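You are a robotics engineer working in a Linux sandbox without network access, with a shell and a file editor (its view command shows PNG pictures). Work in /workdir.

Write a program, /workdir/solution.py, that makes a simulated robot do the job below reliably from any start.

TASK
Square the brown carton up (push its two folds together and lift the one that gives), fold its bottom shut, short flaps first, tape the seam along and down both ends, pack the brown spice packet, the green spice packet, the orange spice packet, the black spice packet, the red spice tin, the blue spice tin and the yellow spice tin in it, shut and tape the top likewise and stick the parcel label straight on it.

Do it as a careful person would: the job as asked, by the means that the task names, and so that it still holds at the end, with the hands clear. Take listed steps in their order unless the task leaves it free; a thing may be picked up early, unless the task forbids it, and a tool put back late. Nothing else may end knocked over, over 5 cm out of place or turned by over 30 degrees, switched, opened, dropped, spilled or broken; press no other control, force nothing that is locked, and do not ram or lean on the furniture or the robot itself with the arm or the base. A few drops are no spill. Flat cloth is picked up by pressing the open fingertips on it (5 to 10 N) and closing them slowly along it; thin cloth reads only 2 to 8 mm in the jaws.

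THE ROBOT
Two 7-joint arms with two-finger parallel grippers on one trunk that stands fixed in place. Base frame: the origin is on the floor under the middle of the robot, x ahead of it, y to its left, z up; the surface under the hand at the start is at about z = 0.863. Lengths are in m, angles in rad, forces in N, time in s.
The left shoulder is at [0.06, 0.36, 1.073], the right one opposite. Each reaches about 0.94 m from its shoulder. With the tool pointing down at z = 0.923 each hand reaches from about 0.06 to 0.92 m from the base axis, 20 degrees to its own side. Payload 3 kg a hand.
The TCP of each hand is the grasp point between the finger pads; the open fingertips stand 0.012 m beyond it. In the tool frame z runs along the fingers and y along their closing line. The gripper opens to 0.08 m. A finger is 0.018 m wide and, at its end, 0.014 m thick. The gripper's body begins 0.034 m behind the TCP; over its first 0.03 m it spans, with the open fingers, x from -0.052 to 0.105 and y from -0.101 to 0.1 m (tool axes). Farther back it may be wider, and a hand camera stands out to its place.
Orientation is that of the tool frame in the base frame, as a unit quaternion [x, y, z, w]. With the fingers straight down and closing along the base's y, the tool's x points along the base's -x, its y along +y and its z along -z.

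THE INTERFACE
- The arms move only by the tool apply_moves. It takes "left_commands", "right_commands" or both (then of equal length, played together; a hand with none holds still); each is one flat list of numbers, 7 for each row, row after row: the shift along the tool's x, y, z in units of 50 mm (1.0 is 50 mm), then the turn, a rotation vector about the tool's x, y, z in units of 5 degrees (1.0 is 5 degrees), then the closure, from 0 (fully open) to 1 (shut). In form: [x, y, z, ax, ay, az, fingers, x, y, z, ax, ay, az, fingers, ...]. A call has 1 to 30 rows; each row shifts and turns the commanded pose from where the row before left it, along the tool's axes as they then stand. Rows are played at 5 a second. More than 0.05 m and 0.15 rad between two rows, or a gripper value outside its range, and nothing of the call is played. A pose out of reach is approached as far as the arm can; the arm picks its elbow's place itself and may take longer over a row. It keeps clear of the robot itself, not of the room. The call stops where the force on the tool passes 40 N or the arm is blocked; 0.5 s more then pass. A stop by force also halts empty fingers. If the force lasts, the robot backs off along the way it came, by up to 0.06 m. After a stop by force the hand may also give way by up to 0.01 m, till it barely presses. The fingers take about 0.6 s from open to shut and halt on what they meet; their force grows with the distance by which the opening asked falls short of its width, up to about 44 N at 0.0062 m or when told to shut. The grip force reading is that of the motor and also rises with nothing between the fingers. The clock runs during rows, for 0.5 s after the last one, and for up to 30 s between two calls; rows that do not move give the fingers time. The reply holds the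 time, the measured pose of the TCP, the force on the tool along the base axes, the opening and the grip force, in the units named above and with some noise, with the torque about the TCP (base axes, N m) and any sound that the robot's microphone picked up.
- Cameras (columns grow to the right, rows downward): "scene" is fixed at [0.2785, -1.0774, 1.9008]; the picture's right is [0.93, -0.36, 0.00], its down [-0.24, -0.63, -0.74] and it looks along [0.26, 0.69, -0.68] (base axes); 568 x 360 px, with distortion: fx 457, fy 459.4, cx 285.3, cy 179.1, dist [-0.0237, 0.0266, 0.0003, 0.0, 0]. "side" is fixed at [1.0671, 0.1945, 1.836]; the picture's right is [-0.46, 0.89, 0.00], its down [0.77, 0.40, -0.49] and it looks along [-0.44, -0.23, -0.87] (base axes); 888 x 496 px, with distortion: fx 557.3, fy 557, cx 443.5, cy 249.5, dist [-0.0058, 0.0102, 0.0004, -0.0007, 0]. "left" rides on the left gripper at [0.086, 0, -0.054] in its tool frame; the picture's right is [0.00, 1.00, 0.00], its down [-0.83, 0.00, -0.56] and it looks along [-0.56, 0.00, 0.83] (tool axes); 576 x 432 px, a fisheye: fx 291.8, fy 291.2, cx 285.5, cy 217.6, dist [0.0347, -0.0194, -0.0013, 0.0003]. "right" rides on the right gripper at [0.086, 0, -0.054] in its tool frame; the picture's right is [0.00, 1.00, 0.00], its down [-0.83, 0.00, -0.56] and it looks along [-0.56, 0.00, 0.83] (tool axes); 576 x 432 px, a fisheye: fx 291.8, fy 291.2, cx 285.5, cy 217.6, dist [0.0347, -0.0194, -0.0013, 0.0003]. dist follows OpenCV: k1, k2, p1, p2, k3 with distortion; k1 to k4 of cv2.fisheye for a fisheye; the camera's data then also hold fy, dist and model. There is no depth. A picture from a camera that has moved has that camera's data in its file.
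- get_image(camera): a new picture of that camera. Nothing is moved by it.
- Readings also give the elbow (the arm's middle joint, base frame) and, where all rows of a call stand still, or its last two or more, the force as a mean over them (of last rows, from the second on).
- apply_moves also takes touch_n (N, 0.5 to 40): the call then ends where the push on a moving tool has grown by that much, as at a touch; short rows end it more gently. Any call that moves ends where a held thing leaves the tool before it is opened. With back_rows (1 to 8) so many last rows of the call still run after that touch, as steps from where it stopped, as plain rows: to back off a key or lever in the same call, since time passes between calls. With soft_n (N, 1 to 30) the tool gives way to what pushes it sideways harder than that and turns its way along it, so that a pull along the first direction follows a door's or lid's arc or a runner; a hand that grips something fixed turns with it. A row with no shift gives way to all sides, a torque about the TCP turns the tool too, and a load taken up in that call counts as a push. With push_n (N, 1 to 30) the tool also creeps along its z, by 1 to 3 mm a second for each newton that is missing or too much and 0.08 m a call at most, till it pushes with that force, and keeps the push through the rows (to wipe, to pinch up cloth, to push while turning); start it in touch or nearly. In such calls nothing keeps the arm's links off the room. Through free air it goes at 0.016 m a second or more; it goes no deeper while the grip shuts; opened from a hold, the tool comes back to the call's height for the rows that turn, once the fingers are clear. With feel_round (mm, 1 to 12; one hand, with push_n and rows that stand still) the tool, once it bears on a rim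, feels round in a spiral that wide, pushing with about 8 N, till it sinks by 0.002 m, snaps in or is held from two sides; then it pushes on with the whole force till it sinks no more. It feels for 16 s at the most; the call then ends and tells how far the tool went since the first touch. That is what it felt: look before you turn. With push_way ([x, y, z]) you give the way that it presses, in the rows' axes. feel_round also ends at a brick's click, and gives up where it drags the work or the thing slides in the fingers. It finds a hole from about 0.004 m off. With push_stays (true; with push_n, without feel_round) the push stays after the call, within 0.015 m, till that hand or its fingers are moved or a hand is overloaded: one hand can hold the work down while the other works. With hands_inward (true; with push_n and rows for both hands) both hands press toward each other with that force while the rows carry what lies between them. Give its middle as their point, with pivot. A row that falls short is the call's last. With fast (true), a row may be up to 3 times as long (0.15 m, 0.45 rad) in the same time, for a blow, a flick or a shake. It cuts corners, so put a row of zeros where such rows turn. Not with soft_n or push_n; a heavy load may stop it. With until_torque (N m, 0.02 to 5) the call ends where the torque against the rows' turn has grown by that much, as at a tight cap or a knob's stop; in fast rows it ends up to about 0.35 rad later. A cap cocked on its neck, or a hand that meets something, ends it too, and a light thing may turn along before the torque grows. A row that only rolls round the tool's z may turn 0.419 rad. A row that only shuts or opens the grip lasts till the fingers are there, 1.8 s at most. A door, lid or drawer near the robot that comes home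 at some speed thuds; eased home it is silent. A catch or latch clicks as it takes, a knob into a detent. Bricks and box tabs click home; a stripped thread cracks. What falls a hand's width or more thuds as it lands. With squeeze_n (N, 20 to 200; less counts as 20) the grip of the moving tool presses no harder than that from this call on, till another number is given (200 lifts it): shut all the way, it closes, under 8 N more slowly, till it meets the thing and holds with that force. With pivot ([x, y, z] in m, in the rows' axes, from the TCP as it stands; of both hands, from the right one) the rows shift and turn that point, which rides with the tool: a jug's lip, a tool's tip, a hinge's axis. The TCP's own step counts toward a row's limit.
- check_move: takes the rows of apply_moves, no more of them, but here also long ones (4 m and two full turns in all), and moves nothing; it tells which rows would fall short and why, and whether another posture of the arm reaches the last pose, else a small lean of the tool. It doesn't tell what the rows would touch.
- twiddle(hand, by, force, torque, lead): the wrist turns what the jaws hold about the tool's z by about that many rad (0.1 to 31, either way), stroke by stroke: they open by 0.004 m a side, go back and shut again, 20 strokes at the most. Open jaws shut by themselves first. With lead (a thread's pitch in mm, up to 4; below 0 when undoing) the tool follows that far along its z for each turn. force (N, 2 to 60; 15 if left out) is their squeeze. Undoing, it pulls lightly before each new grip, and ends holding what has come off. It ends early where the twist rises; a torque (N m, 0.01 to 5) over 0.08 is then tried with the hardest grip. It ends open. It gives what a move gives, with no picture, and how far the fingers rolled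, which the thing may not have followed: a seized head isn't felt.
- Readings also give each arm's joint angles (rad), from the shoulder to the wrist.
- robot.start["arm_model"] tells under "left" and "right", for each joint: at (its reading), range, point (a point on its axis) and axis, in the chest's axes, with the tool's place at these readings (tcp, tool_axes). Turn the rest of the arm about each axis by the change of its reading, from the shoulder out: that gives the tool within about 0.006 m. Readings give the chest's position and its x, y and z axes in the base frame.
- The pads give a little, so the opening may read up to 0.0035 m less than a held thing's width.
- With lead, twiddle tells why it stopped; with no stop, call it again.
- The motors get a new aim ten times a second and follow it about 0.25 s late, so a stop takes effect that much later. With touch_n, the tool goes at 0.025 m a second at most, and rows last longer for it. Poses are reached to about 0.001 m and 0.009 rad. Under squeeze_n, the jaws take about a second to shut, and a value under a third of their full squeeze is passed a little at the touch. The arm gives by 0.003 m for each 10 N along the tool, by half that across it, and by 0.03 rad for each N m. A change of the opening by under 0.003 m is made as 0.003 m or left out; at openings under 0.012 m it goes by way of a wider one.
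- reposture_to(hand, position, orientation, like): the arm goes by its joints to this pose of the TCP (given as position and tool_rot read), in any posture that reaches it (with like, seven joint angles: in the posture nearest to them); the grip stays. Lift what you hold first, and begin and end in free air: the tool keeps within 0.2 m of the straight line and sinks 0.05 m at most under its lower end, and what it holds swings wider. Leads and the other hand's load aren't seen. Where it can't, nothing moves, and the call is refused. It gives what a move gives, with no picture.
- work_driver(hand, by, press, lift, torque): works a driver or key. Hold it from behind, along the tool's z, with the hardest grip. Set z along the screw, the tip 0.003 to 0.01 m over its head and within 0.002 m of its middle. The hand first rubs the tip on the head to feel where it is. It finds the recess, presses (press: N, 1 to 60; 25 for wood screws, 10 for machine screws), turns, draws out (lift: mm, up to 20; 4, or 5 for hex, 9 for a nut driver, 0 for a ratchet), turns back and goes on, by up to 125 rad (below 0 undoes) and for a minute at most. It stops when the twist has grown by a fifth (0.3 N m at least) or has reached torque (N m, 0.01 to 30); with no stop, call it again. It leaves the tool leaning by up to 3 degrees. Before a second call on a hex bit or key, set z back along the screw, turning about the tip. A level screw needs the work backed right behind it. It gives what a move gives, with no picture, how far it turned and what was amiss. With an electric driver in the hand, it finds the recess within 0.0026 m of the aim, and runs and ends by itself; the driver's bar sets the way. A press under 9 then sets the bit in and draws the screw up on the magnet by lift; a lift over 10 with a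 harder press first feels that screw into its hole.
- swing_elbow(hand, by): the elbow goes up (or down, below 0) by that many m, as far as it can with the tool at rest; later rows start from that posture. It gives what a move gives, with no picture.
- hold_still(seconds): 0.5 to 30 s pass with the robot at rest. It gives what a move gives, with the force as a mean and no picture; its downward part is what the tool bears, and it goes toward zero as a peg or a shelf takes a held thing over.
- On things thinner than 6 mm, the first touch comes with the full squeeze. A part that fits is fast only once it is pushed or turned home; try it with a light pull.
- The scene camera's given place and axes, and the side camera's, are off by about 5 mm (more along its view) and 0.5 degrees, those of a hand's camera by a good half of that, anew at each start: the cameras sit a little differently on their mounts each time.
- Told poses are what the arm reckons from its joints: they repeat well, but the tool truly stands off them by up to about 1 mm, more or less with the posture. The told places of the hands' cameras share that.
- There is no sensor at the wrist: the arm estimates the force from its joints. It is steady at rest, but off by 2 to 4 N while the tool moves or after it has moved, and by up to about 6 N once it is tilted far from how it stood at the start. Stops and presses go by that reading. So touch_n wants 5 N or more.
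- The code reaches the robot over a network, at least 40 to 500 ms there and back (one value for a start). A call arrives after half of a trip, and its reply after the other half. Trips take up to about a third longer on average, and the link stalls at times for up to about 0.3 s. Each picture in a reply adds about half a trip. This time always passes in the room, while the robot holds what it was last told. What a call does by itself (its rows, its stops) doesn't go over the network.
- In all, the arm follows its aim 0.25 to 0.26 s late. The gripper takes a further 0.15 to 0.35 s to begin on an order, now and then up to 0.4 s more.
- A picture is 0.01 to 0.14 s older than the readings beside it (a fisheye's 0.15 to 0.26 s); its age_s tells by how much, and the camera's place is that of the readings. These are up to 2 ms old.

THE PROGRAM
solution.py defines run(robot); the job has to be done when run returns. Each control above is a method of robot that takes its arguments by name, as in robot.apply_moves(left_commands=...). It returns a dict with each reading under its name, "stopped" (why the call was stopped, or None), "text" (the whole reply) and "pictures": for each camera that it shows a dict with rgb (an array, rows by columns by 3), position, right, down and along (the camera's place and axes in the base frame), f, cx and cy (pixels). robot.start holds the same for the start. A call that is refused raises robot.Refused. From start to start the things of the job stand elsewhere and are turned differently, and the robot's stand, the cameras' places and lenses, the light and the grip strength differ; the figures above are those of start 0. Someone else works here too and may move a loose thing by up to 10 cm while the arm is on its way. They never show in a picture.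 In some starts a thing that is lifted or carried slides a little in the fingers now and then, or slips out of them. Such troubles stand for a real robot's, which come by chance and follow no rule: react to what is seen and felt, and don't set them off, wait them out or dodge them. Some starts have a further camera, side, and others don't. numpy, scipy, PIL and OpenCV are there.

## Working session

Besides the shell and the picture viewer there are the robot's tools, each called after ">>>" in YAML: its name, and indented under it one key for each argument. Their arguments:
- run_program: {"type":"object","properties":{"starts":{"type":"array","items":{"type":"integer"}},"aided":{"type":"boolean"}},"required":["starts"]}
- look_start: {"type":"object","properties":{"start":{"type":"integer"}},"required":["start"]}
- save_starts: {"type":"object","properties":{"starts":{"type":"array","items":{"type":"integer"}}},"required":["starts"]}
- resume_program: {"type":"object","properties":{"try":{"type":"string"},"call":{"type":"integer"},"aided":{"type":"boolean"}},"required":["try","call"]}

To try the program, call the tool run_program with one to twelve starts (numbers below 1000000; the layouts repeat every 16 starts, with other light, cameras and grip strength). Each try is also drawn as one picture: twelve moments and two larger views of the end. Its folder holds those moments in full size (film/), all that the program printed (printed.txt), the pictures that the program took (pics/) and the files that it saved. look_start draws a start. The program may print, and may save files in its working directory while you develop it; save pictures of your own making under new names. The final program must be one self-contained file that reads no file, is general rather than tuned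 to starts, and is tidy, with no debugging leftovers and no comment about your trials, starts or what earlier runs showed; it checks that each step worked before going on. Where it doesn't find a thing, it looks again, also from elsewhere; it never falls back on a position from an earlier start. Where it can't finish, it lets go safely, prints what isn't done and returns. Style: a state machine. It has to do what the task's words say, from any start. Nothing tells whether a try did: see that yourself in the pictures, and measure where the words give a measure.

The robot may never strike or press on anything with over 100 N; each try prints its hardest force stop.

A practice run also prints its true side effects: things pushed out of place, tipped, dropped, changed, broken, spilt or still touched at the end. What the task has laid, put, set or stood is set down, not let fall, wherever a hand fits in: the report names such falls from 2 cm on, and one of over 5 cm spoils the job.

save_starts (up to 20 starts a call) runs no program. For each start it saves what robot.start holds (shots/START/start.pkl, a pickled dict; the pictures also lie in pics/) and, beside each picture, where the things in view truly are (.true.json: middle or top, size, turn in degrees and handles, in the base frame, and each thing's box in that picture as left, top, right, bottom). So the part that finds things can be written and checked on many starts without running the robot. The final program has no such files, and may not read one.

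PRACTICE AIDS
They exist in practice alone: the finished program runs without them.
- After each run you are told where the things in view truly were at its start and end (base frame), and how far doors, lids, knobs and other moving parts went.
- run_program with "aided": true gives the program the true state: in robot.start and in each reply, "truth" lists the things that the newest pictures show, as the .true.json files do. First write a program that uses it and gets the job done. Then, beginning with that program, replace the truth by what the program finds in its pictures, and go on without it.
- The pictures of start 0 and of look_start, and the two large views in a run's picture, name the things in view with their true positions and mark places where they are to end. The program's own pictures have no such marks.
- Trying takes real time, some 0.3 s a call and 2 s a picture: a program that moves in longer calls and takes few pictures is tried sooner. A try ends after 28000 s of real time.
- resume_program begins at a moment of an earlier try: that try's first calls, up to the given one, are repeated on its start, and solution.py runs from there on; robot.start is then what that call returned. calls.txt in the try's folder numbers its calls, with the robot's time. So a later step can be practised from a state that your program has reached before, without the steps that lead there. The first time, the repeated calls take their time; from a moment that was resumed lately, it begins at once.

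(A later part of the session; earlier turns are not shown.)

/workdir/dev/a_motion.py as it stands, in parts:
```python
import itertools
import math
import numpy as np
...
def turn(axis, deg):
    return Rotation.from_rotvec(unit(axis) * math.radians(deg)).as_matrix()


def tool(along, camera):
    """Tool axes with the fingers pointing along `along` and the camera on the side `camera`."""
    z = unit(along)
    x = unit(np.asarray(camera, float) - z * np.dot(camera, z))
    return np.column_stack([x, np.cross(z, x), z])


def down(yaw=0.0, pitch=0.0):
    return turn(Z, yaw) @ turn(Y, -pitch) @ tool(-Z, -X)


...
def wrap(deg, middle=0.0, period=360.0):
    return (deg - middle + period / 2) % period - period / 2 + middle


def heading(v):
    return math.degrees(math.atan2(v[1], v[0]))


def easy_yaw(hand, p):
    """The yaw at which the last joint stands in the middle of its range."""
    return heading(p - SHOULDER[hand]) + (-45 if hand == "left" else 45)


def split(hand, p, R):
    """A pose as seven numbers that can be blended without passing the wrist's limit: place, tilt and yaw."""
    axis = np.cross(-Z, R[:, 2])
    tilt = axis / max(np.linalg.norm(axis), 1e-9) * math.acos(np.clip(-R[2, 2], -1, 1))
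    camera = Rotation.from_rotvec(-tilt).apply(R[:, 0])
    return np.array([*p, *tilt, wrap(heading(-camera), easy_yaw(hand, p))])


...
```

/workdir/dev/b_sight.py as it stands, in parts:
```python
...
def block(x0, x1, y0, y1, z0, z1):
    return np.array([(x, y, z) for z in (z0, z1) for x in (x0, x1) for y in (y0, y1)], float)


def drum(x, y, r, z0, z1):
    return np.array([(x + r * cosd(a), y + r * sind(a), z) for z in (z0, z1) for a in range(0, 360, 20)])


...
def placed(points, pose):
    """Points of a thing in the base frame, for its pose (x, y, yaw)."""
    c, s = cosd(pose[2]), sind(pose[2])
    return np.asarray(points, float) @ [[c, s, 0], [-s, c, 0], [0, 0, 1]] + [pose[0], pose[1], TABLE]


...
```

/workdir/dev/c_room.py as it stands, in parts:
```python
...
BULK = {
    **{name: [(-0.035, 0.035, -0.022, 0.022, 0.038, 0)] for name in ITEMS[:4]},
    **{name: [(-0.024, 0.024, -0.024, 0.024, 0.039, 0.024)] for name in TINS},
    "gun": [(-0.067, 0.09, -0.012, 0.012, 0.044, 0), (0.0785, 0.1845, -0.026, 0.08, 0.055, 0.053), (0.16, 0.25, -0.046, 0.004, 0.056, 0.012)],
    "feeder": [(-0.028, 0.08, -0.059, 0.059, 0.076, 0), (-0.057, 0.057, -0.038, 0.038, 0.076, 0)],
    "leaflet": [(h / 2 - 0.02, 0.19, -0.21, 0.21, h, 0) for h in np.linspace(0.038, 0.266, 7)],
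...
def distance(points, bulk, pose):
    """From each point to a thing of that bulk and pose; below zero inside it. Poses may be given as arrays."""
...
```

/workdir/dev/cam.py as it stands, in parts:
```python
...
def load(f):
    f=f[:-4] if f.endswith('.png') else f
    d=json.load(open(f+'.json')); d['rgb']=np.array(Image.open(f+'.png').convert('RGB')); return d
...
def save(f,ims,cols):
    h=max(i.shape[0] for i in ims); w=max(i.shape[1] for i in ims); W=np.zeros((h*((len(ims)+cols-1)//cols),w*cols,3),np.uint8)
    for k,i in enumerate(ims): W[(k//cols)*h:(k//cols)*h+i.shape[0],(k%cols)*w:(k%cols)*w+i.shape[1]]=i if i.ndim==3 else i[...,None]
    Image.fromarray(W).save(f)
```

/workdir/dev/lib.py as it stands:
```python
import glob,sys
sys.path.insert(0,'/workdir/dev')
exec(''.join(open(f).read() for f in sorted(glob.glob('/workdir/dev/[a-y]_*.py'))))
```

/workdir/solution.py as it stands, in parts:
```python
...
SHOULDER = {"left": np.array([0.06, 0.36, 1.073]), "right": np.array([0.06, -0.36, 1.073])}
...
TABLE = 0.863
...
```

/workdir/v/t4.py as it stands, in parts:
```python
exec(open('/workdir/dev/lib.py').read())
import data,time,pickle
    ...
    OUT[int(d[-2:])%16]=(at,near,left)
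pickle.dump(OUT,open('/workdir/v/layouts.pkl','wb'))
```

```bash
cd /workdir && cat >> dev/c_room.py <<'E'


def lattice(x0, x1, y0, y1, z0, z1, step=0.018):
    sides = [np.linspace(a, b, math.ceil((b - a) / step) + 1) for a, b in ((x0, x1), (y0, y1), (z0, z1))]
    return np.array(list(itertools.product(*sides)))


def rim(name, pose):
    """Points round the foot of a thing."""
    points = np.vstack([lattice(*part[:4], 0, 0, 0.006) for part in BULK[name]])
    return placed(points[abs(distance(points + TABLE * Z, [(*part[:4], 1, part[5]) for part in BULK[name]], (0, 0, 0))) < 0.003], pose)


PALM = np.vstack([lattice(-0.013, 0.013, -0.1, 0.1, -0.034, -0.034), lattice(-0.021, 0.021, -0.1, 0.1, -0.105, -0.06),
                  lattice(-0.052, -0.052, -0.016, 0.016, -0.085, -0.041), lattice(0.075, 0.105, -0.015, 0.015, -0.085, -0.047),
                  *(drum(0, 0, 0.047, z, z - 0.025) for z in (-0.105, -0.155))])


def hand_points(hand, p, R, opening):
    """Points on a hand and on the wrist's housing, which stands out toward the shoulder."""
    fingers = [(x, k * (opening / 2 + y), z) for x in (-0.009, 0.009) for k in (-1, 1) for y, z in ((0, 0.012), (0.014, 0.012), (0.019, -0.012), (0.026, -0.03))]
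    back = R.T @ (SHOULDER[hand] - p)
    housing = placed(lattice(0.05, 0.13, -0.13, 0.13, -0.16, -0.16, 0.03), (0, 0, heading(back))) - TABLE * Z
    return p + np.vstack([fingers, PALM, housing]) @ R.T


def in_reach(hand, p, R):
    wrist = p - 0.21 * R[:, 2] - SHOULDER[hand]
    along = wrist @ R[:, 2]
    turned = split(hand, p, R)[6] - easy_yaw(hand, p)
    return math.hypot(np.linalg.norm(wrist - along * R[:, 2]) - 0.088, along) < 0.7 and abs(turned) < 150


# Where the arms do each part of the work with ease, as the carton's pose.
STAND_AT, SHUT_AT, PACK_AT = (0.5, 0.0, 90.0), (0.535, 0.02, 170.0), (0.52, -0.05, 143.0)
TURNING = [(-0.16, 0.16, -0.16, 0.16, 1, 0.16)]
SQUARING = [(-0.22, 0.22, -0.15, 0.15, 1, 0), (-0.325, 0, -0.03, 0.03, 1, 0), (-0.245, 0.245, -0.055, 0.055, 1, 0)]
FIXED = ("gun", "feeder", "leaflet")
GRASP_HEIGHT, LANE_OFFSET = 0.026, 0.009


class Room:
    """Where things stand on the table, and where that leaves space to work."""

    def __init__(self):
        self.at, self.edges = {}, (0.25, 0.5)

    def items(self):
        return [name for name in ITEMS if name in self.at]

    def clearance(self, points, **changes):
        """How near some points come to any thing; `changes` gives other poses for things, or None to leave them out."""
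        return min(distance(points, BULK[name], pose).min() for name, pose in {**self.at, **changes}.items() if pose is not None)

    def grasps(self, name, pose, for_packing, **changes):
        """Ways to take an item with the left hand, best first, as (clearance, position, axes, opening)."""
        tin, found = name in TINS, []
        turns = range(0, 360, 15) if tin else (0, 180) if for_packing else range(0, 360, 30)
        for twist, pitch in itertools.product(turns, (0,) if for_packing else (0, 12, -12, 24, -24)):
            R = down(pose[2] + twist, pitch)
            askew = 0 if tin else abs(wrap(twist, 0, 180))
            opening = 0.066 if tin else 0.062 if askew == 0 else 0.08
            p = placed((0, 0, GRASP_HEIGHT), pose) + (LANE_OFFSET * R[:, 0] if for_packing and not tin else 0)
            if askew != 60 and in_reach("left", p, R) and in_reach("left", p + 0.09 * Z, R):
                room = self.clearance(hand_points("left", p, R, opening), **{name: None, **changes})
                effort = abs(pitch) / 3000 + (0.01 if askew else 0) + abs(split("left", p, R)[6] - easy_yaw("left", p)) / 50000
                found += [(min(room, 0.016) - effort, room, p, R, opening)] if room > 0.004 else []
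        return [g[1:] for g in sorted(found, key=lambda g: -g[0])]

    def in_the_way(self, name, pose, path):
        """Whether an item there would be met by the flat carton on this path or by the work that follows."""
        points = rim(name, pose)
        return (distance(points[:, None], BULK["flat"], path.T).min() < 0.012 or distance(points, SQUARING, path[-1]).min() < 0.004
                or min(distance(points, TURNING, at).min() for at in (STAND_AT, SHUT_AT, PACK_AT)) < 0.006) if len(path) else False

    def parking(self, name, hold, path):
        """A pose out of the way where an item, held as `hold` in the tool's axes, can be set down and taken up again."""
        near, left = self.edges
        carton = {"open": self.at.get("open", PACK_AT)}
        spots = []
        for x, y, yaw in itertools.product(np.arange(near + 0.08, 0.78, 0.02), np.arange(left - 0.05, 0.1, -0.02), (0,) if name in TINS else (0, 45, 90, 135)):
            if self.clearance(np.array([x, y, TABLE]), **{name: None}) > 0.035:
                room = self.clearance(rim(name, (x, y, yaw)), **{name: None, "flat": None})
                spots.append((min(room, 0.045) - 0.02 * math.dist((x, y), self.at[name][:2]), np.array([x, y, yaw])))
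        for _, pose in sorted(spots, key=lambda s: -s[0]):
            if not self.in_the_way(name, pose, path) and self.grasps(name, pose, True, **carton, flat=None):
                for yaw in pose[2] + np.arange(0, 360, 30 if name in TINS else 180):
                    p, R = placed(hold[0], (*pose[:2], yaw)), turn(Z, yaw) @ hold[1]
                    if in_reach("left", p + 0.09 * Z, R) and self.clearance(hand_points("left", p, R, hold[2]), **{name: None}) > 0.008:
                        return np.array([*pose[:2], yaw]), p, R
        return None

    def squaring_room(self, pose):
        """The least space between the fixed things and the carton or the right hand while it is squared there."""
        e = turn(Z, pose[2]) @ X
        hands = [hand_points("right", placed((x, 0, 0.015), pose), turn(np.cross(Z, e), -6) @ tool(-Z, e), 0.05) for x in (0.205, 0.226)]
        return min(distance(np.vstack([*hands, rim("flat", pose)]), BULK[name], self.at[name]).min() for name in FIXED)

    def slide_path(self):
        """The flat carton's way to a pose at which it can be squared, clear of the fixed things and of most items."""
        start, t = self.at["flat"], np.linspace(0, 1, 15)[:, None]
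        if 0.575 < start[0] < 0.64 and -0.12 < start[1] < 0.1 and -109 < start[2] < -78 and self.squaring_room(start) > 0.006:
            return start[None]
        fixed = np.vstack([rim(name, self.at[name]) for name in FIXED])[::2, None]
        rims = [rim(name, self.at[name])[::2] for name in self.items()]
        wanted = np.minimum(distance(fixed, BULK["flat"], start).min() - 0.002 + 0.08 * t[:, 0], 0.018)
        best = (np.inf, None)
        for goal in itertools.product((0.59, 0.61, 0.625), np.arange(-0.1, 0.09, 0.02), (-103, -94, -85)):
            if self.squaring_room(goal) > 0.016:
                lost = [distance(r, SQUARING, goal).min() < 0.004 or min(distance(r, TURNING, at).min() for at in (STAND_AT, SHUT_AT)) < 0.006 for r in rims]
                for bow in itertools.product((0, -0.03, 0.03, -0.06), (0, 0.03, -0.03, 0.06), (0,)):
                    path = start + (goal - start) * np.hstack([t, t, t * t * (3 - 2 * t)]) + np.sin(np.pi * t) ** 0.7 * bow
                    cost = 3 * np.linalg.norm(np.diff(path * [1, 1, 0.002], axis=0), axis=1).sum() + abs(goal[1])
                    if cost + sum(lost) < best[0] and (distance(fixed, BULK["flat"], path.T).min(0) >= wanted).all():
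                        cost += sum(gone or distance(r[:, None], BULK["flat"], path.T).min() < 0.012 for r, gone in zip(rims, lost))
                        best = min(best, (cost, path), key=lambda b: b[0])
        return best[1]
E
cat > v/t6.py <<'E'
exec(open('/workdir/dev/lib.py').read())
import pickle,time,cam
L=pickle.load(open('/workdir/v/layouts.pkl','rb'))
def px(p): return np.int32(np.c_[(0.6-p[:,1])*380,(1.02-p[:,0])*380])
ims=[]
for k in sorted(L):
    at,near,left=L[k]; R=Room(); R.at=dict(at); R.edges=(near,min(left,max(at[n][1] for n in ITEMS)+0.1))
    im=np.full((320,480,3),255,np.uint8)
    def draw(n,p,c):
        for q in px(rim(n,p)): cv2.circle(im,tuple(map(int,q)),1,c,-1)
    for n,p in at.items(): draw(n,p,(150,150,150))
    t0=time.time(); path=R.slide_path(); o='%2d %.1fs'%(k,time.time()-t0)
    if path is None: print(o,'NO PATH'); continue
    for p in path[2::3]: cv2.polylines(im,[px(placed(block(-.206,.206,-.1355,.1355,0,0)[[0,1,3,2]],p))],True,(230,200,160))
    draw('flat',path[-1],(200,100,0)); o+=' goal(%.3f,%.2f,%.0f)'%tuple(path[-1])
    def shift(n,path):
        global o
        g=R.grasps(n,R.at[n],False)
        if not g: o+=' %s:NOGRASP'%n; return False
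        room,p,Q,op=g[0]; q=R.at[n]; hold=(turn(Z,-q[2])@(p-[q[0],q[1],TABLE]),turn(Z,-q[2])@Q,op)
        pk=R.parking(n,hold,path)
        if not pk: o+=' %s:NOPARK'%n; return False
        o+=' %s(%.0f%s)'%(n[:3],room*1e3,',p%.0f'%math.degrees(math.acos(-Q[2,2])) if Q[2,2]>-0.999 else ''); R.at[n]=pk[0]; cv2.line(im,*[tuple(map(int,u)) for u in px(np.array([q,pk[0]]))],(0,150,0)); draw(n,pk[0],(0,150,0)); return True
    for n in ITEMS:
        if R.in_the_way(n,R.at[n],path): shift(n,path)
    del R.at['flat']; R.at['open']=PACK_AT; o+=' | pack:'
    for n in ITEMS:
        if not R.grasps(n,R.at[n],True): shift(n,np.zeros((0,3)))
        del R.at[n]
    g=at['gun']; G=turn(Z,g[2]); o+=' gun%.0f'%(1e3*distance(hand_points('right',placed((0.052,0,0.025),g),G@down(0,13),0.05),BULK['feeder'],at['feeder']).min())
    cv2.line(im,*[tuple(map(int,u)) for u in px(np.array([(0.2,R.edges[1]),(1,R.edges[1])]))],(255,0,0))
    print(o,'%.0fs'%(time.time()-t0),flush=True); cv2.putText(im,str(k),(5,20),0,0.7,(255,0,0),2); ims.append(im)
cam.save('v/m.png',ims,4)
E
python3 v/t6.py
```

```text
 0 0.3s goal(0.610,-0.10,-94) bro(18) blu(27) | pack: gun-21 1s
 1 0.3s goal(0.610,-0.10,-85) gre(50) ora(21) red(35) | pack: bro(45,p12) gun171 2s
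 2 0.3s goal(0.590,-0.08,-103) | pack: green:NOGRASP gun64 0s
 3 0.3s goal(0.610,0.00,-103) bro(57) gre(35) blu(21) yel(23) | pack: gun51 3s
 4 0.3s goal(0.625,-0.04,-85) bro(17) red(22) blu(44) | pack: gun106 1s
 5 0.3s goal(0.590,-0.06,-103) yel(20) | pack: gun82 1s
 6 0.3s goal(0.590,-0.04,-103) bro(9) red(34) | pack: ora(22,p12) gun72 2s
 7 0.3s goal(0.610,0.02,-94) bro(21) red(18) blu(32) | pack: green:NOGRASP gun101 2s
 8 0.3s goal(0.590,-0.04,-85) red(20) blu(34) | pack: gun9 1s
 9 0.3s goal(0.610,0.08,-85) bro(22) gre(21) ora(34) blu(20) | pack: gun143 3s
10 0.3s goal(0.610,-0.02,-103) gre(10) bla(18,p12) blu(22) | pack: gun152 2s
11 0.3s goal(0.590,-0.02,-103) yel(22) | pack: brown:NOGRASP gun64 1s
12 0.0s goal(0.585,-0.02,-100) bla(38) red(33) yel(29) | pack: gun98 1s
13 0.3s goal(0.625,-0.04,-103) blu(16) yel(21) | pack: bla(27,p24) gun42 2s
14 0.3s goal(0.590,-0.10,-85) ora(57) blu(21) | pack: gun-19 1s
15 0.3s goal(0.625,0.00,-103) blu(28) | pack: ora(19,p12) black:NOGRASP gun49 2s
```

View /workdir/v/m.png

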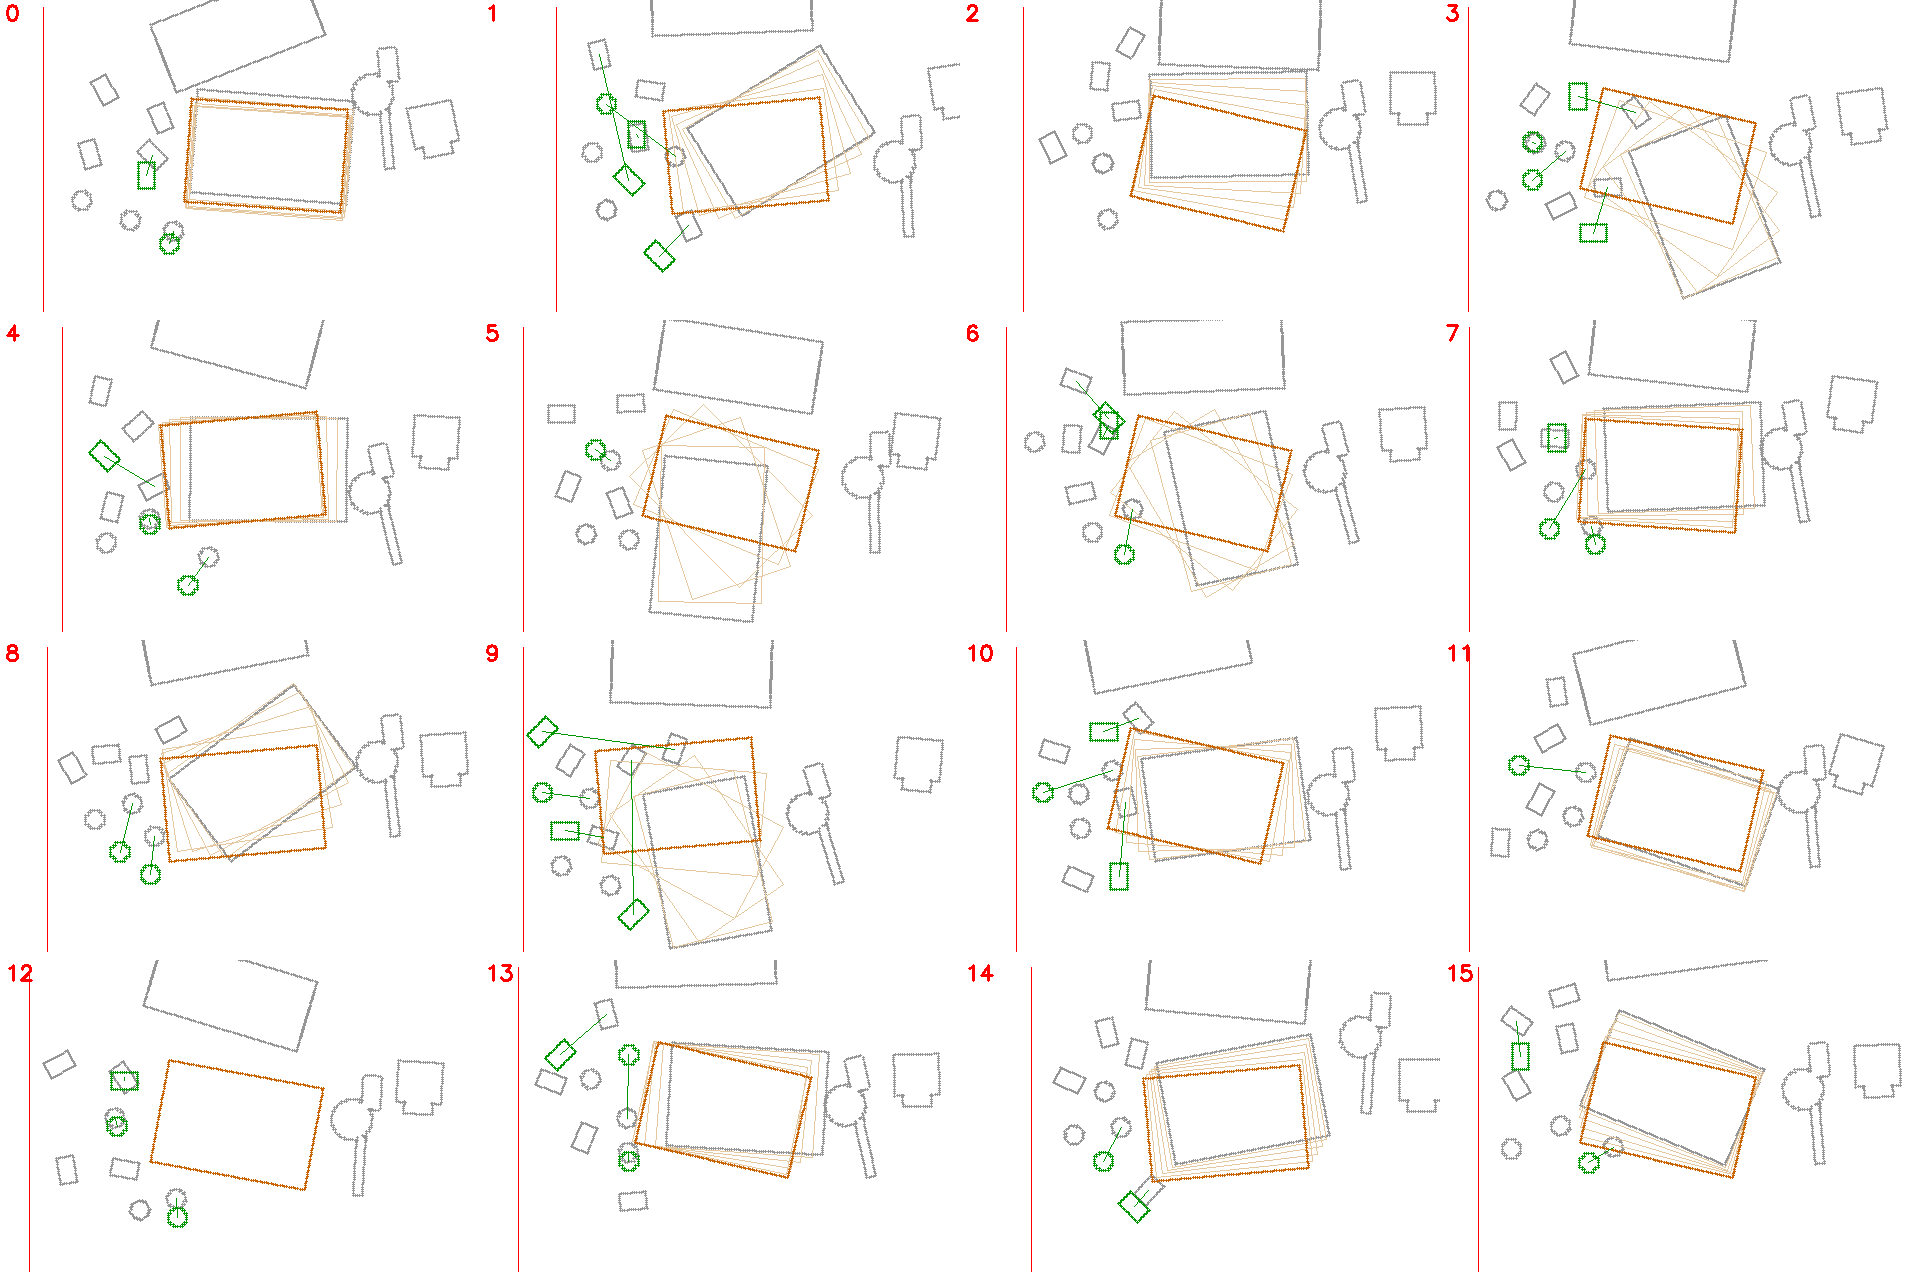

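```bash
cd /workdir && python3 - <<'E'
s=open('/workdir/dev/c_room.py').read()
s=s.replace('SQUARING = [(-0.22, 0.22, -0.15, 0.15, 1, 0), (-0.325, 0, -0.03, 0.03, 1, 0), (-0.245, 0.245, -0.055, 0.055, 1, 0)]','SQUARING = [(-0.212, 0.212, -0.142, 0.142, 1, 0), (-0.24, 0.24, -0.046, 0.046, 1, 0)]')
s=s.replace('TURNING = [(-0.16, 0.16, -0.16, 0.16, 1, 0.16)]','TURNING = [(-0.158, 0.158, -0.158, 0.158, 1, 0.158)]')
a=s.index('    def grasps'); b=s.index('    def squaring_room')
s=s[:a]+'''    def space_for(self, p, R, opening, **changes):
        """The left hand's clearance as it comes along its fingers to this pose; below zero where it can't get there."""
        if not (in_reach("left", p, R) and in_reach("left", p - 0.09 * R[:, 2], R)):
            return -1.0
        return self.clearance(np.vstack([hand_points("left", p - back * R[:, 2], R, opening) for back in (0, 0.03)]), **changes)

    def grasp(self, name, pose, for_packing, **changes):
        """The left hand's best pose and opening for taking an item, or None."""
        tin, found = name in TINS, []
        twists = range(0, 360, 15) if tin else (0, 180) if for_packing else (0, 25, 90, 155, 180, 205, 270, 335)
        for twist, pitch in itertools.product(twists, (0,) if for_packing else (0, 12, -12, 24, -24, 36, -36)):
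            R, askew = down(pose[2] + twist, pitch), 0 if tin else abs(wrap(twist, 0, 180))
            opening = 0.066 if tin else 0.08 if askew else 0.062
            p = placed((0, 0, GRASP_HEIGHT), pose) + (LANE_OFFSET * R[:, 0] if for_packing and not tin else 0)
            space = self.space_for(p, R, opening, **{name: None, **changes})
            effort = abs(pitch) / 3000 + (0.012 if askew else 0) + abs(split("left", p, R)[6] - easy_yaw("left", p)) / 50000
            if space > 0.004 and hand_points("left", p, R, opening)[:, 2].min() > TABLE + 0.006:
                found.append((min(space, 0.016) - effort, (p, R, opening)))
        return max(found, key=lambda f: f[0], default=(0, None))[1]

    @staticmethod
    def leeway(points, path):
        """How far some points keep from the flat carton on this path, and from the work that follows."""
        turning = min(distance(points, TURNING, at).min() for at in (STAND_AT, SHUT_AT, PACK_AT))
        if path is None:
            return turning
        return min(turning, distance(points, SQUARING, path[-1]).min(), distance(points[:, None], BULK["flat"], path.T).min() - 0.008)

    def parking(self, name, grasp, path):
        """A pose out of the way at which an item so grasped can be set down and later taken up, and the hand's pose for it."""
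        (near, left), old, spots = self.edges, self.at[name], []
        for x, y, yaw in itertools.product(np.arange(near + 0.08, 0.8, 0.02), np.arange(left - 0.05, 0.1, -0.02), (0,) if name in TINS else (0, 45, 90, 135)):
            points = rim(name, (x, y, yaw))
            space = min(self.clearance(points, **{name: None, "flat": None}), self.leeway(points, path) + 0.02)
            if space > 0.015 and self.leeway(points, path) > 0.008:
                spots.append((min(space, 0.045) - 0.02 * math.dist((x, y), old[:2]), (x, y, yaw)))
        for _, (x, y, yaw) in sorted(spots, reverse=True):
            if self.grasp(name, (x, y, yaw), True, open=self.at.get("open", PACK_AT), flat=None):
                for twist in sorted(wrap(yaw - old[2] + np.arange(0, 360, 30 if name in TINS else 180)), key=abs):
                    p, R = turn(Z, twist) @ (grasp[0] - [*old[:2], 0]) + [x, y, 0], turn(Z, twist) @ grasp[1]
                    if self.space_for(p, R, grasp[2], **{name: None}) > 0.008:
                        return np.array([x, y, yaw]), p, R
        return None

'''+s[b:]
s=s.replace("lost = [distance(r, SQUARING, goal).min() < 0.004 or min(distance(r, TURNING, at).min() for at in (STAND_AT, SHUT_AT)) < 0.006 for r in rims]","lost = [self.leeway(r, np.array([goal])) < 0.008 for r in rims]")
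s=s.replace("cost += sum(gone or distance(r[:, None], BULK[\"flat\"], path.T).min() < 0.012 for r, gone in zip(rims, lost))","cost += sum(gone or self.leeway(r, path) < 0.008 for r, gone in zip(rims, lost))")
a=s.index('def rim(name'); b=s.index('PALM =')
s=s[:a]+'''@functools.cache
def outline(name):
    points = np.vstack([lattice(*part[:4], 0, 0, 0.006) for part in BULK[name]])
    return points[abs(distance(points, BULK[name], (0, 0, 0))) < 0.003]


def rim(name, pose):
    """Points round the foot of a thing."""
    return placed(outline(name), pose)


'''+s[b:]
open('/workdir/dev/c_room.py','w').write(s)
s=open('/workdir/dev/a_motion.py').read()
s=s.replace('import itertools\n','import functools\nimport itertools\n',1)
open('/workdir/dev/a_motion.py','w').write(s)
s=open('/workdir/v/t6.py').read()
s=s.replace("g=R.grasps(n,R.at[n],False)","g=R.grasp(n,R.at[n],False)").replace("room,p,Q,op=g[0]; q=R.at[n]; hold=(turn(Z,-q[2])@(p-[q[0],q[1],TABLE]),turn(Z,-q[2])@Q,op)","p,Q,op=g; q=R.at[n]; room=R.space_for(*g,**{n:None})").replace("R.parking(n,hold,path)","R.parking(n,g,path)")
s=s.replace("if R.in_the_way(n,R.at[n],path)","if R.leeway(rim(n,R.at[n]),path)<0.008").replace("if not R.grasps(n,R.at[n],True): shift(n,np.zeros((0,3)))","if not R.grasp(n,R.at[n],True): shift(n,None)")
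s=s.replace("if Q[2,2]>-0.999 else '')","if Q[2,2]>-0.999 else '')+('S' if op==0.08 else '')")
open('/workdir/v/t6.py','w').write(s)
E
python3 v/t6.py
```

```text
 0 0.1s goal(0.610,-0.10,-94) bro(18) blu(34) | pack: gun-21 2s
 1 0.2s goal(0.610,-0.10,-85) gre(50) ora(21) red(25) | pack: bro(50,p12) gun171 3s
 2 0.2s goal(0.590,-0.08,-103) | pack: green:NOGRASP gun64 0s
 3 0.1s goal(0.590,0.00,-103) bro(57) gre(35) blu(21) | pack: gun51 3s
 4 0.1s goal(0.625,-0.04,-85) bro(17) red(22) blu(44) | pack: gun106 2s
 5 0.2s goal(0.590,-0.08,-103) | pack: gun82 0s
 6 0.1s goal(0.590,-0.04,-103) red(34) | pack: ora(14,p24) gun72 1s
 7 0.1s goal(0.610,0.02,-94) red(18) blu(32) | pack: green:NOGRASP gun101 1s
 8 0.2s goal(0.610,-0.04,-85) bro(17) ora(27) blu(20) | pack: gun9 2s
 9 0.1s goal(0.610,0.08,-85) bro(22) gre(21) ora(34) blu(20) | pack: gun143 3s
10 0.1s goal(0.610,0.00,-85) gre(10) blu(34) | pack: bla(18,p12) gun152 2s
11 0.1s goal(0.590,-0.02,-103) yel(22) | pack: brown:NOGRASP gun64 1s
12 0.0s goal(0.585,-0.02,-100) red(33) | pack: gun98 0s
13 0.1s goal(0.625,-0.02,-103) blu(16) yel(21) | pack: bla(31,p12) gun42 2s
14 0.2s goal(0.610,-0.10,-94) ora(57) blu(21) | pack: gun-19 1s
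15 0.2s goal(0.625,0.00,-103) blu(28) | pack: ora(19,p12) bla(26,p36)S gun49 2s
```

```bash
cd /workdir && cat > v/t7.py <<'E'
exec(open('/workdir/dev/lib.py').read())
import pickle,kin
L=pickle.load(open('/workdir/v/layouts.pkl','rb'))
for k,n in((2,'green'),(7,'green'),(11,'brown'),(15,'black')):
    at,near,left=L[k]; R=Room(); R.at=dict(at); del R.at['flat']; pose=at[n]; print(k,np.round(pose,3))
    for twist in (0,25,90,155,180,205,270,335):
        o=''
        for pitch in (12,-12,24,-24,36,-36):
            Q=down(pose[2]+twist,pitch); p=placed((0,0,0.026),pose)
            w=p-0.21*Q[:,2]-SHOULDER['left']; al=w@Q[:,2]; d=math.hypot(np.linalg.norm(w-al*Q[:,2])-0.088,al)
            if d>0.725: continue
            P=hand_points('left',p,Q,0.062 if twist%180==0 else 0.08)
            c={m:distance(P,BULK[m],q).min() for m,q in R.at.items() if m!=n}; m=min(c,key=c.get)
            o+=' | p%d d%.3f J7 %.0f %s %.0f low%.0f'%(pitch,d,split('left',p,Q)[6]-easy_yaw('left',p),m,c[m]*1e3,(P[:,2].min()-TABLE)*1e3)
        if o: print('  ',twist,o)
E
python3 v/t7.py
```

```text
2 [  0.907   0.151 149.414]
   0  | p-24 d0.710 J7 -152 leaflet 9 low11 | p-36 d0.684 J7 -152 orange 3 low11
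   25  | p-24 d0.707 J7 -127 leaflet -14 low11 | p-36 d0.681 J7 -127 leaflet -15 low11
   155  | p36 d0.705 J7 3 orange -17 low2
   180  | p24 d0.710 J7 28 orange -12 low11 | p36 d0.684 J7 28 orange -15 low2
   205  | p24 d0.707 J7 53 leaflet -14 low11 | p36 d0.681 J7 53 leaflet -15 low2
   335  | p-36 d0.705 J7 -177 orange 2 low11
7 [ 0.895  0.273 28.021]
   0  | p12 d0.717 J7 79 leaflet -21 low12 | p24 d0.687 J7 79 leaflet -24 low11 | p36 d0.664 J7 79 leaflet -23 low2
   25  | p24 d0.712 J7 104 leaflet -28 low11 | p36 d0.698 J7 104 leaflet -30 low2
   90  | p-24 d0.709 J7 169 leaflet -2 low11 | p-36 d0.693 J7 169 leaflet 13 low11
   155  | p-12 d0.710 J7 -126 leaflet -13 low12 | p-24 d0.675 J7 -126 leaflet -6 low11 | p-36 d0.649 J7 -126 leaflet 2 low11
   180  | p-12 d0.717 J7 -101 leaflet -21 low12 | p-24 d0.687 J7 -101 leaflet -24 low11 | p-36 d0.664 J7 -101 leaflet -23 low11
   205  | p-24 d0.712 J7 -76 leaflet -28 low11 | p-36 d0.698 J7 -76 leaflet -30 low11
   270  | p24 d0.709 J7 -11 orange 26 low11 | p36 d0.693 J7 -11 orange 18 low2
   335  | p12 d0.710 J7 54 leaflet -13 low12 | p24 d0.675 J7 54 leaflet -6 low11 | p36 d0.649 J7 54 leaflet 2 low2
11 [0.883 0.292 8.251]
   0  | p12 d0.697 J7 58 leaflet -35 low12 | p24 d0.663 J7 58 leaflet -34 low11 | p36 d0.637 J7 58 leaflet -33 low2
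   25  | p12 d0.705 J7 83 leaflet -42 low12 | p24 d0.677 J7 83 leaflet -42 low11 | p36 d0.655 J7 83 leaflet -47 low2
   90  | p-24 d0.723 J7 148 leaflet -13 low11 | p-36 d0.720 J7 148 leaflet 7 low11
   155  | p-12 d0.697 J7 -147 leaflet -23 low12 | p-24 d0.662 J7 -147 leaflet -15 low11 | p-36 d0.637 J7 -147 leaflet -15 low11
   180  | p-12 d0.697 J7 -122 leaflet -35 low12 | p-24 d0.663 J7 -122 leaflet -34 low11 | p-36 d0.637 J7 -122 leaflet -33 low11
   205  | p-12 d0.705 J7 -97 leaflet -42 low12 | p-24 d0.677 J7 -97 leaflet -42 low11 | p-36 d0.655 J7 -97 leaflet -47 low11
   270  | p24 d0.723 J7 -32 orange 14 low11 | p36 d0.720 J7 -32 orange 8 low2
   335  | p12 d0.697 J7 33 leaflet -23 low12 | p24 d0.662 J7 33 leaflet -15 low11 | p36 d0.637 J7 33 orange -19 low2
15 [  0.926   0.273 106.774]
   25  | p-36 d0.704 J7 -177 brown 8 low11
   90  | p-24 d0.711 J7 -112 brown 11 low11 | p-36 d0.686 J7 -112 brown 2 low11
   205  | p36 d0.704 J7 3 orange -15 low2
   270  | p24 d0.711 J7 68 brown -12 low11 | p36 d0.686 J7 68 brown -13 low2
```

```bash
cd /workdir && python3 - <<'E'
s=open('/workdir/dev/c_room.py').read()
a=s.index('    def space_for'); b=s.index('    @staticmethod')
s=s[:a]+'''    def space_for(self, p, R, opening, **changes):
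        """The left hand's clearance as it comes along its fingers to this pose; below zero where it can't get there."""
        if not (in_reach("left", p, R) and in_reach("left", p - 0.08 * R[:, 2], R)):
            return -1.0
        points = np.vstack([hand_points("left", p - back * R[:, 2], R, opening) for back in (0, 0.03)])
        return min(self.clearance(points, **changes), 2 * (points[:, 2].min() - TABLE))

    def grasp(self, name, pose, for_packing, **changes):
        """The left hand's best pose and opening for taking an item, or None."""
        tin, best = name in TINS, (-np.inf, None)
        if for_packing:
            ways = itertools.product(range(0, 360, 15 if tin else 180), (0,), (0,), (0 if tin else LANE_OFFSET,))
        else:
            ways = itertools.product(range(0, 360, 15) if tin else (0, 25, 90, 155, 180, 205, 270, 335),
                                     (0, 10, -10, 20, -20, 30, -30, 40, -40), (0, 10, -10), (0,) if tin else (0, 0.02, -0.02))
        for twist, pitch, roll, offset in ways:
            R, askew = down(pose[2] + twist, pitch) @ turn(X, roll), 0 if tin else abs(wrap(twist, 0, 180))
            opening = 0.066 if tin else 0.08 if askew else 0.062
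            p = placed((0, 0, GRASP_HEIGHT), pose) - offset * turn(Z, pose[2] + twist) @ X
            effort = abs(pitch) / 3000 + abs(roll) / 1000 + abs(offset) / 4 + (0.012 if askew else 0)
            effort += abs(wrap(pose[2] + twist - easy_yaw("left", p))) / 50000
            if 0.016 - effort > best[0] and not (askew and offset):
                space = self.space_for(p, R, opening, **{name: None, **changes})
                if space > 0.004 and min(space, 0.016) - effort > best[0]:
                    best = min(space, 0.016) - effort, (p, R, opening)
        return best[1]

    def first_to_shift(self, name):
        """The item itself if there is a grasp for it, or else the neighbour that is in the way of one."""
        others = [other for other in self.items() if other != name]
        if self.grasp(name, self.at[name], False):
            return name
        grasp = self.grasp(name, self.at[name], False, **dict.fromkeys(others))
        if grasp is None:
            return None
        return min(others, key=lambda other: distance(hand_points("left", *grasp), BULK[other], self.at[other]).min())

'''+s[b:]
s=s.replace("np.arange(near + 0.08, 0.8, 0.02)","np.arange(near + 0.08, 0.73, 0.02)").replace("if space > 0.015 and self.leeway(points, path) > 0.008:","if space > 0.015 and self.leeway(points, path) > 0.008 and math.dist((x, y), old[:2]) > 0.04:")
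s=s.replace("along) < 0.7 and abs(turned) < 150","along) < 0.708 and abs(turned) < 153")
open('/workdir/dev/c_room.py','w').write(s)
s=open('/workdir/v/t6.py').read()
s=s.replace("        if not R.grasp(n,R.at[n],True): shift(n,None)","        for _ in range(4):\n            if R.grasp(n,R.at[n],True): break\n            shift(R.first_to_shift(n) or n,None)")
s=s.replace("if R.leeway(rim(n,R.at[n]),path)<0.008: shift(n,path)","for _ in range(3):\n            if R.leeway(rim(n,R.at[n]),path)<0.008: shift(R.first_to_shift(n) or n,path)")
s=s.replace("+('S' if op==0.08 else '')","+('S' if op==0.08 else '')+('R' if abs(Q[2,1])>0.01 else '')")
open('/workdir/v/t6.py','w').write(s)
E
python3 v/t6.py
```

```text
 0 0.1s goal(0.610,-0.10,-94) bro(18) blu(28) | pack: gun-21 1s
 1 0.2s goal(0.610,-0.10,-85) gre(28) ora(21) red(28) | pack: bro(25,p10) gun171 2s
 2 0.1s goal(0.590,-0.08,-103) | pack: gre(10,p30) gun64 1s
 3 0.1s goal(0.590,0.00,-103) bro(28) gre(22) blu(21) | pack: gun51 2s
 4 0.1s goal(0.625,-0.04,-85) bro(17) red(22) blu(28) | pack: gun106 2s
 5 0.2s goal(0.590,-0.08,-103) | pack: gun82 0s
 6 0.1s goal(0.590,-0.04,-103) red(28) | pack: ora(16,p20) gun72 1s
 7 0.1s goal(0.610,0.02,-94) red(18) blu(28) | pack: gre(21,p30)S gun101 2s
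 8 0.2s goal(0.610,-0.04,-85) bro(17) ora(27) blu(20) | pack: gun9 2s
 9 0.1s goal(0.610,0.08,-85) bro(22) gre(21) ora(28) blu(20) | pack: gun143 3s
10 0.1s goal(0.610,0.00,-85) gre(10) blu(28) | pack: gun152 1s
11 0.1s goal(0.590,-0.02,-103) yel(22) | pack: bro(4,p10)SR gun64 1s
12 0.0s goal(0.585,-0.02,-100) red(28) | pack: gun98 0s
13 0.1s goal(0.625,-0.02,-103) blu(16) yel(21) | pack: bla(25,p10) gun42 2s
14 0.2s goal(0.610,-0.10,-94) ora(28) blu(21) | pack: gun-19 1s
15 0.1s goal(0.625,0.00,-103) blu(28) | pack: ora(19,p10) bla(22,p30)S gun49 2s
```

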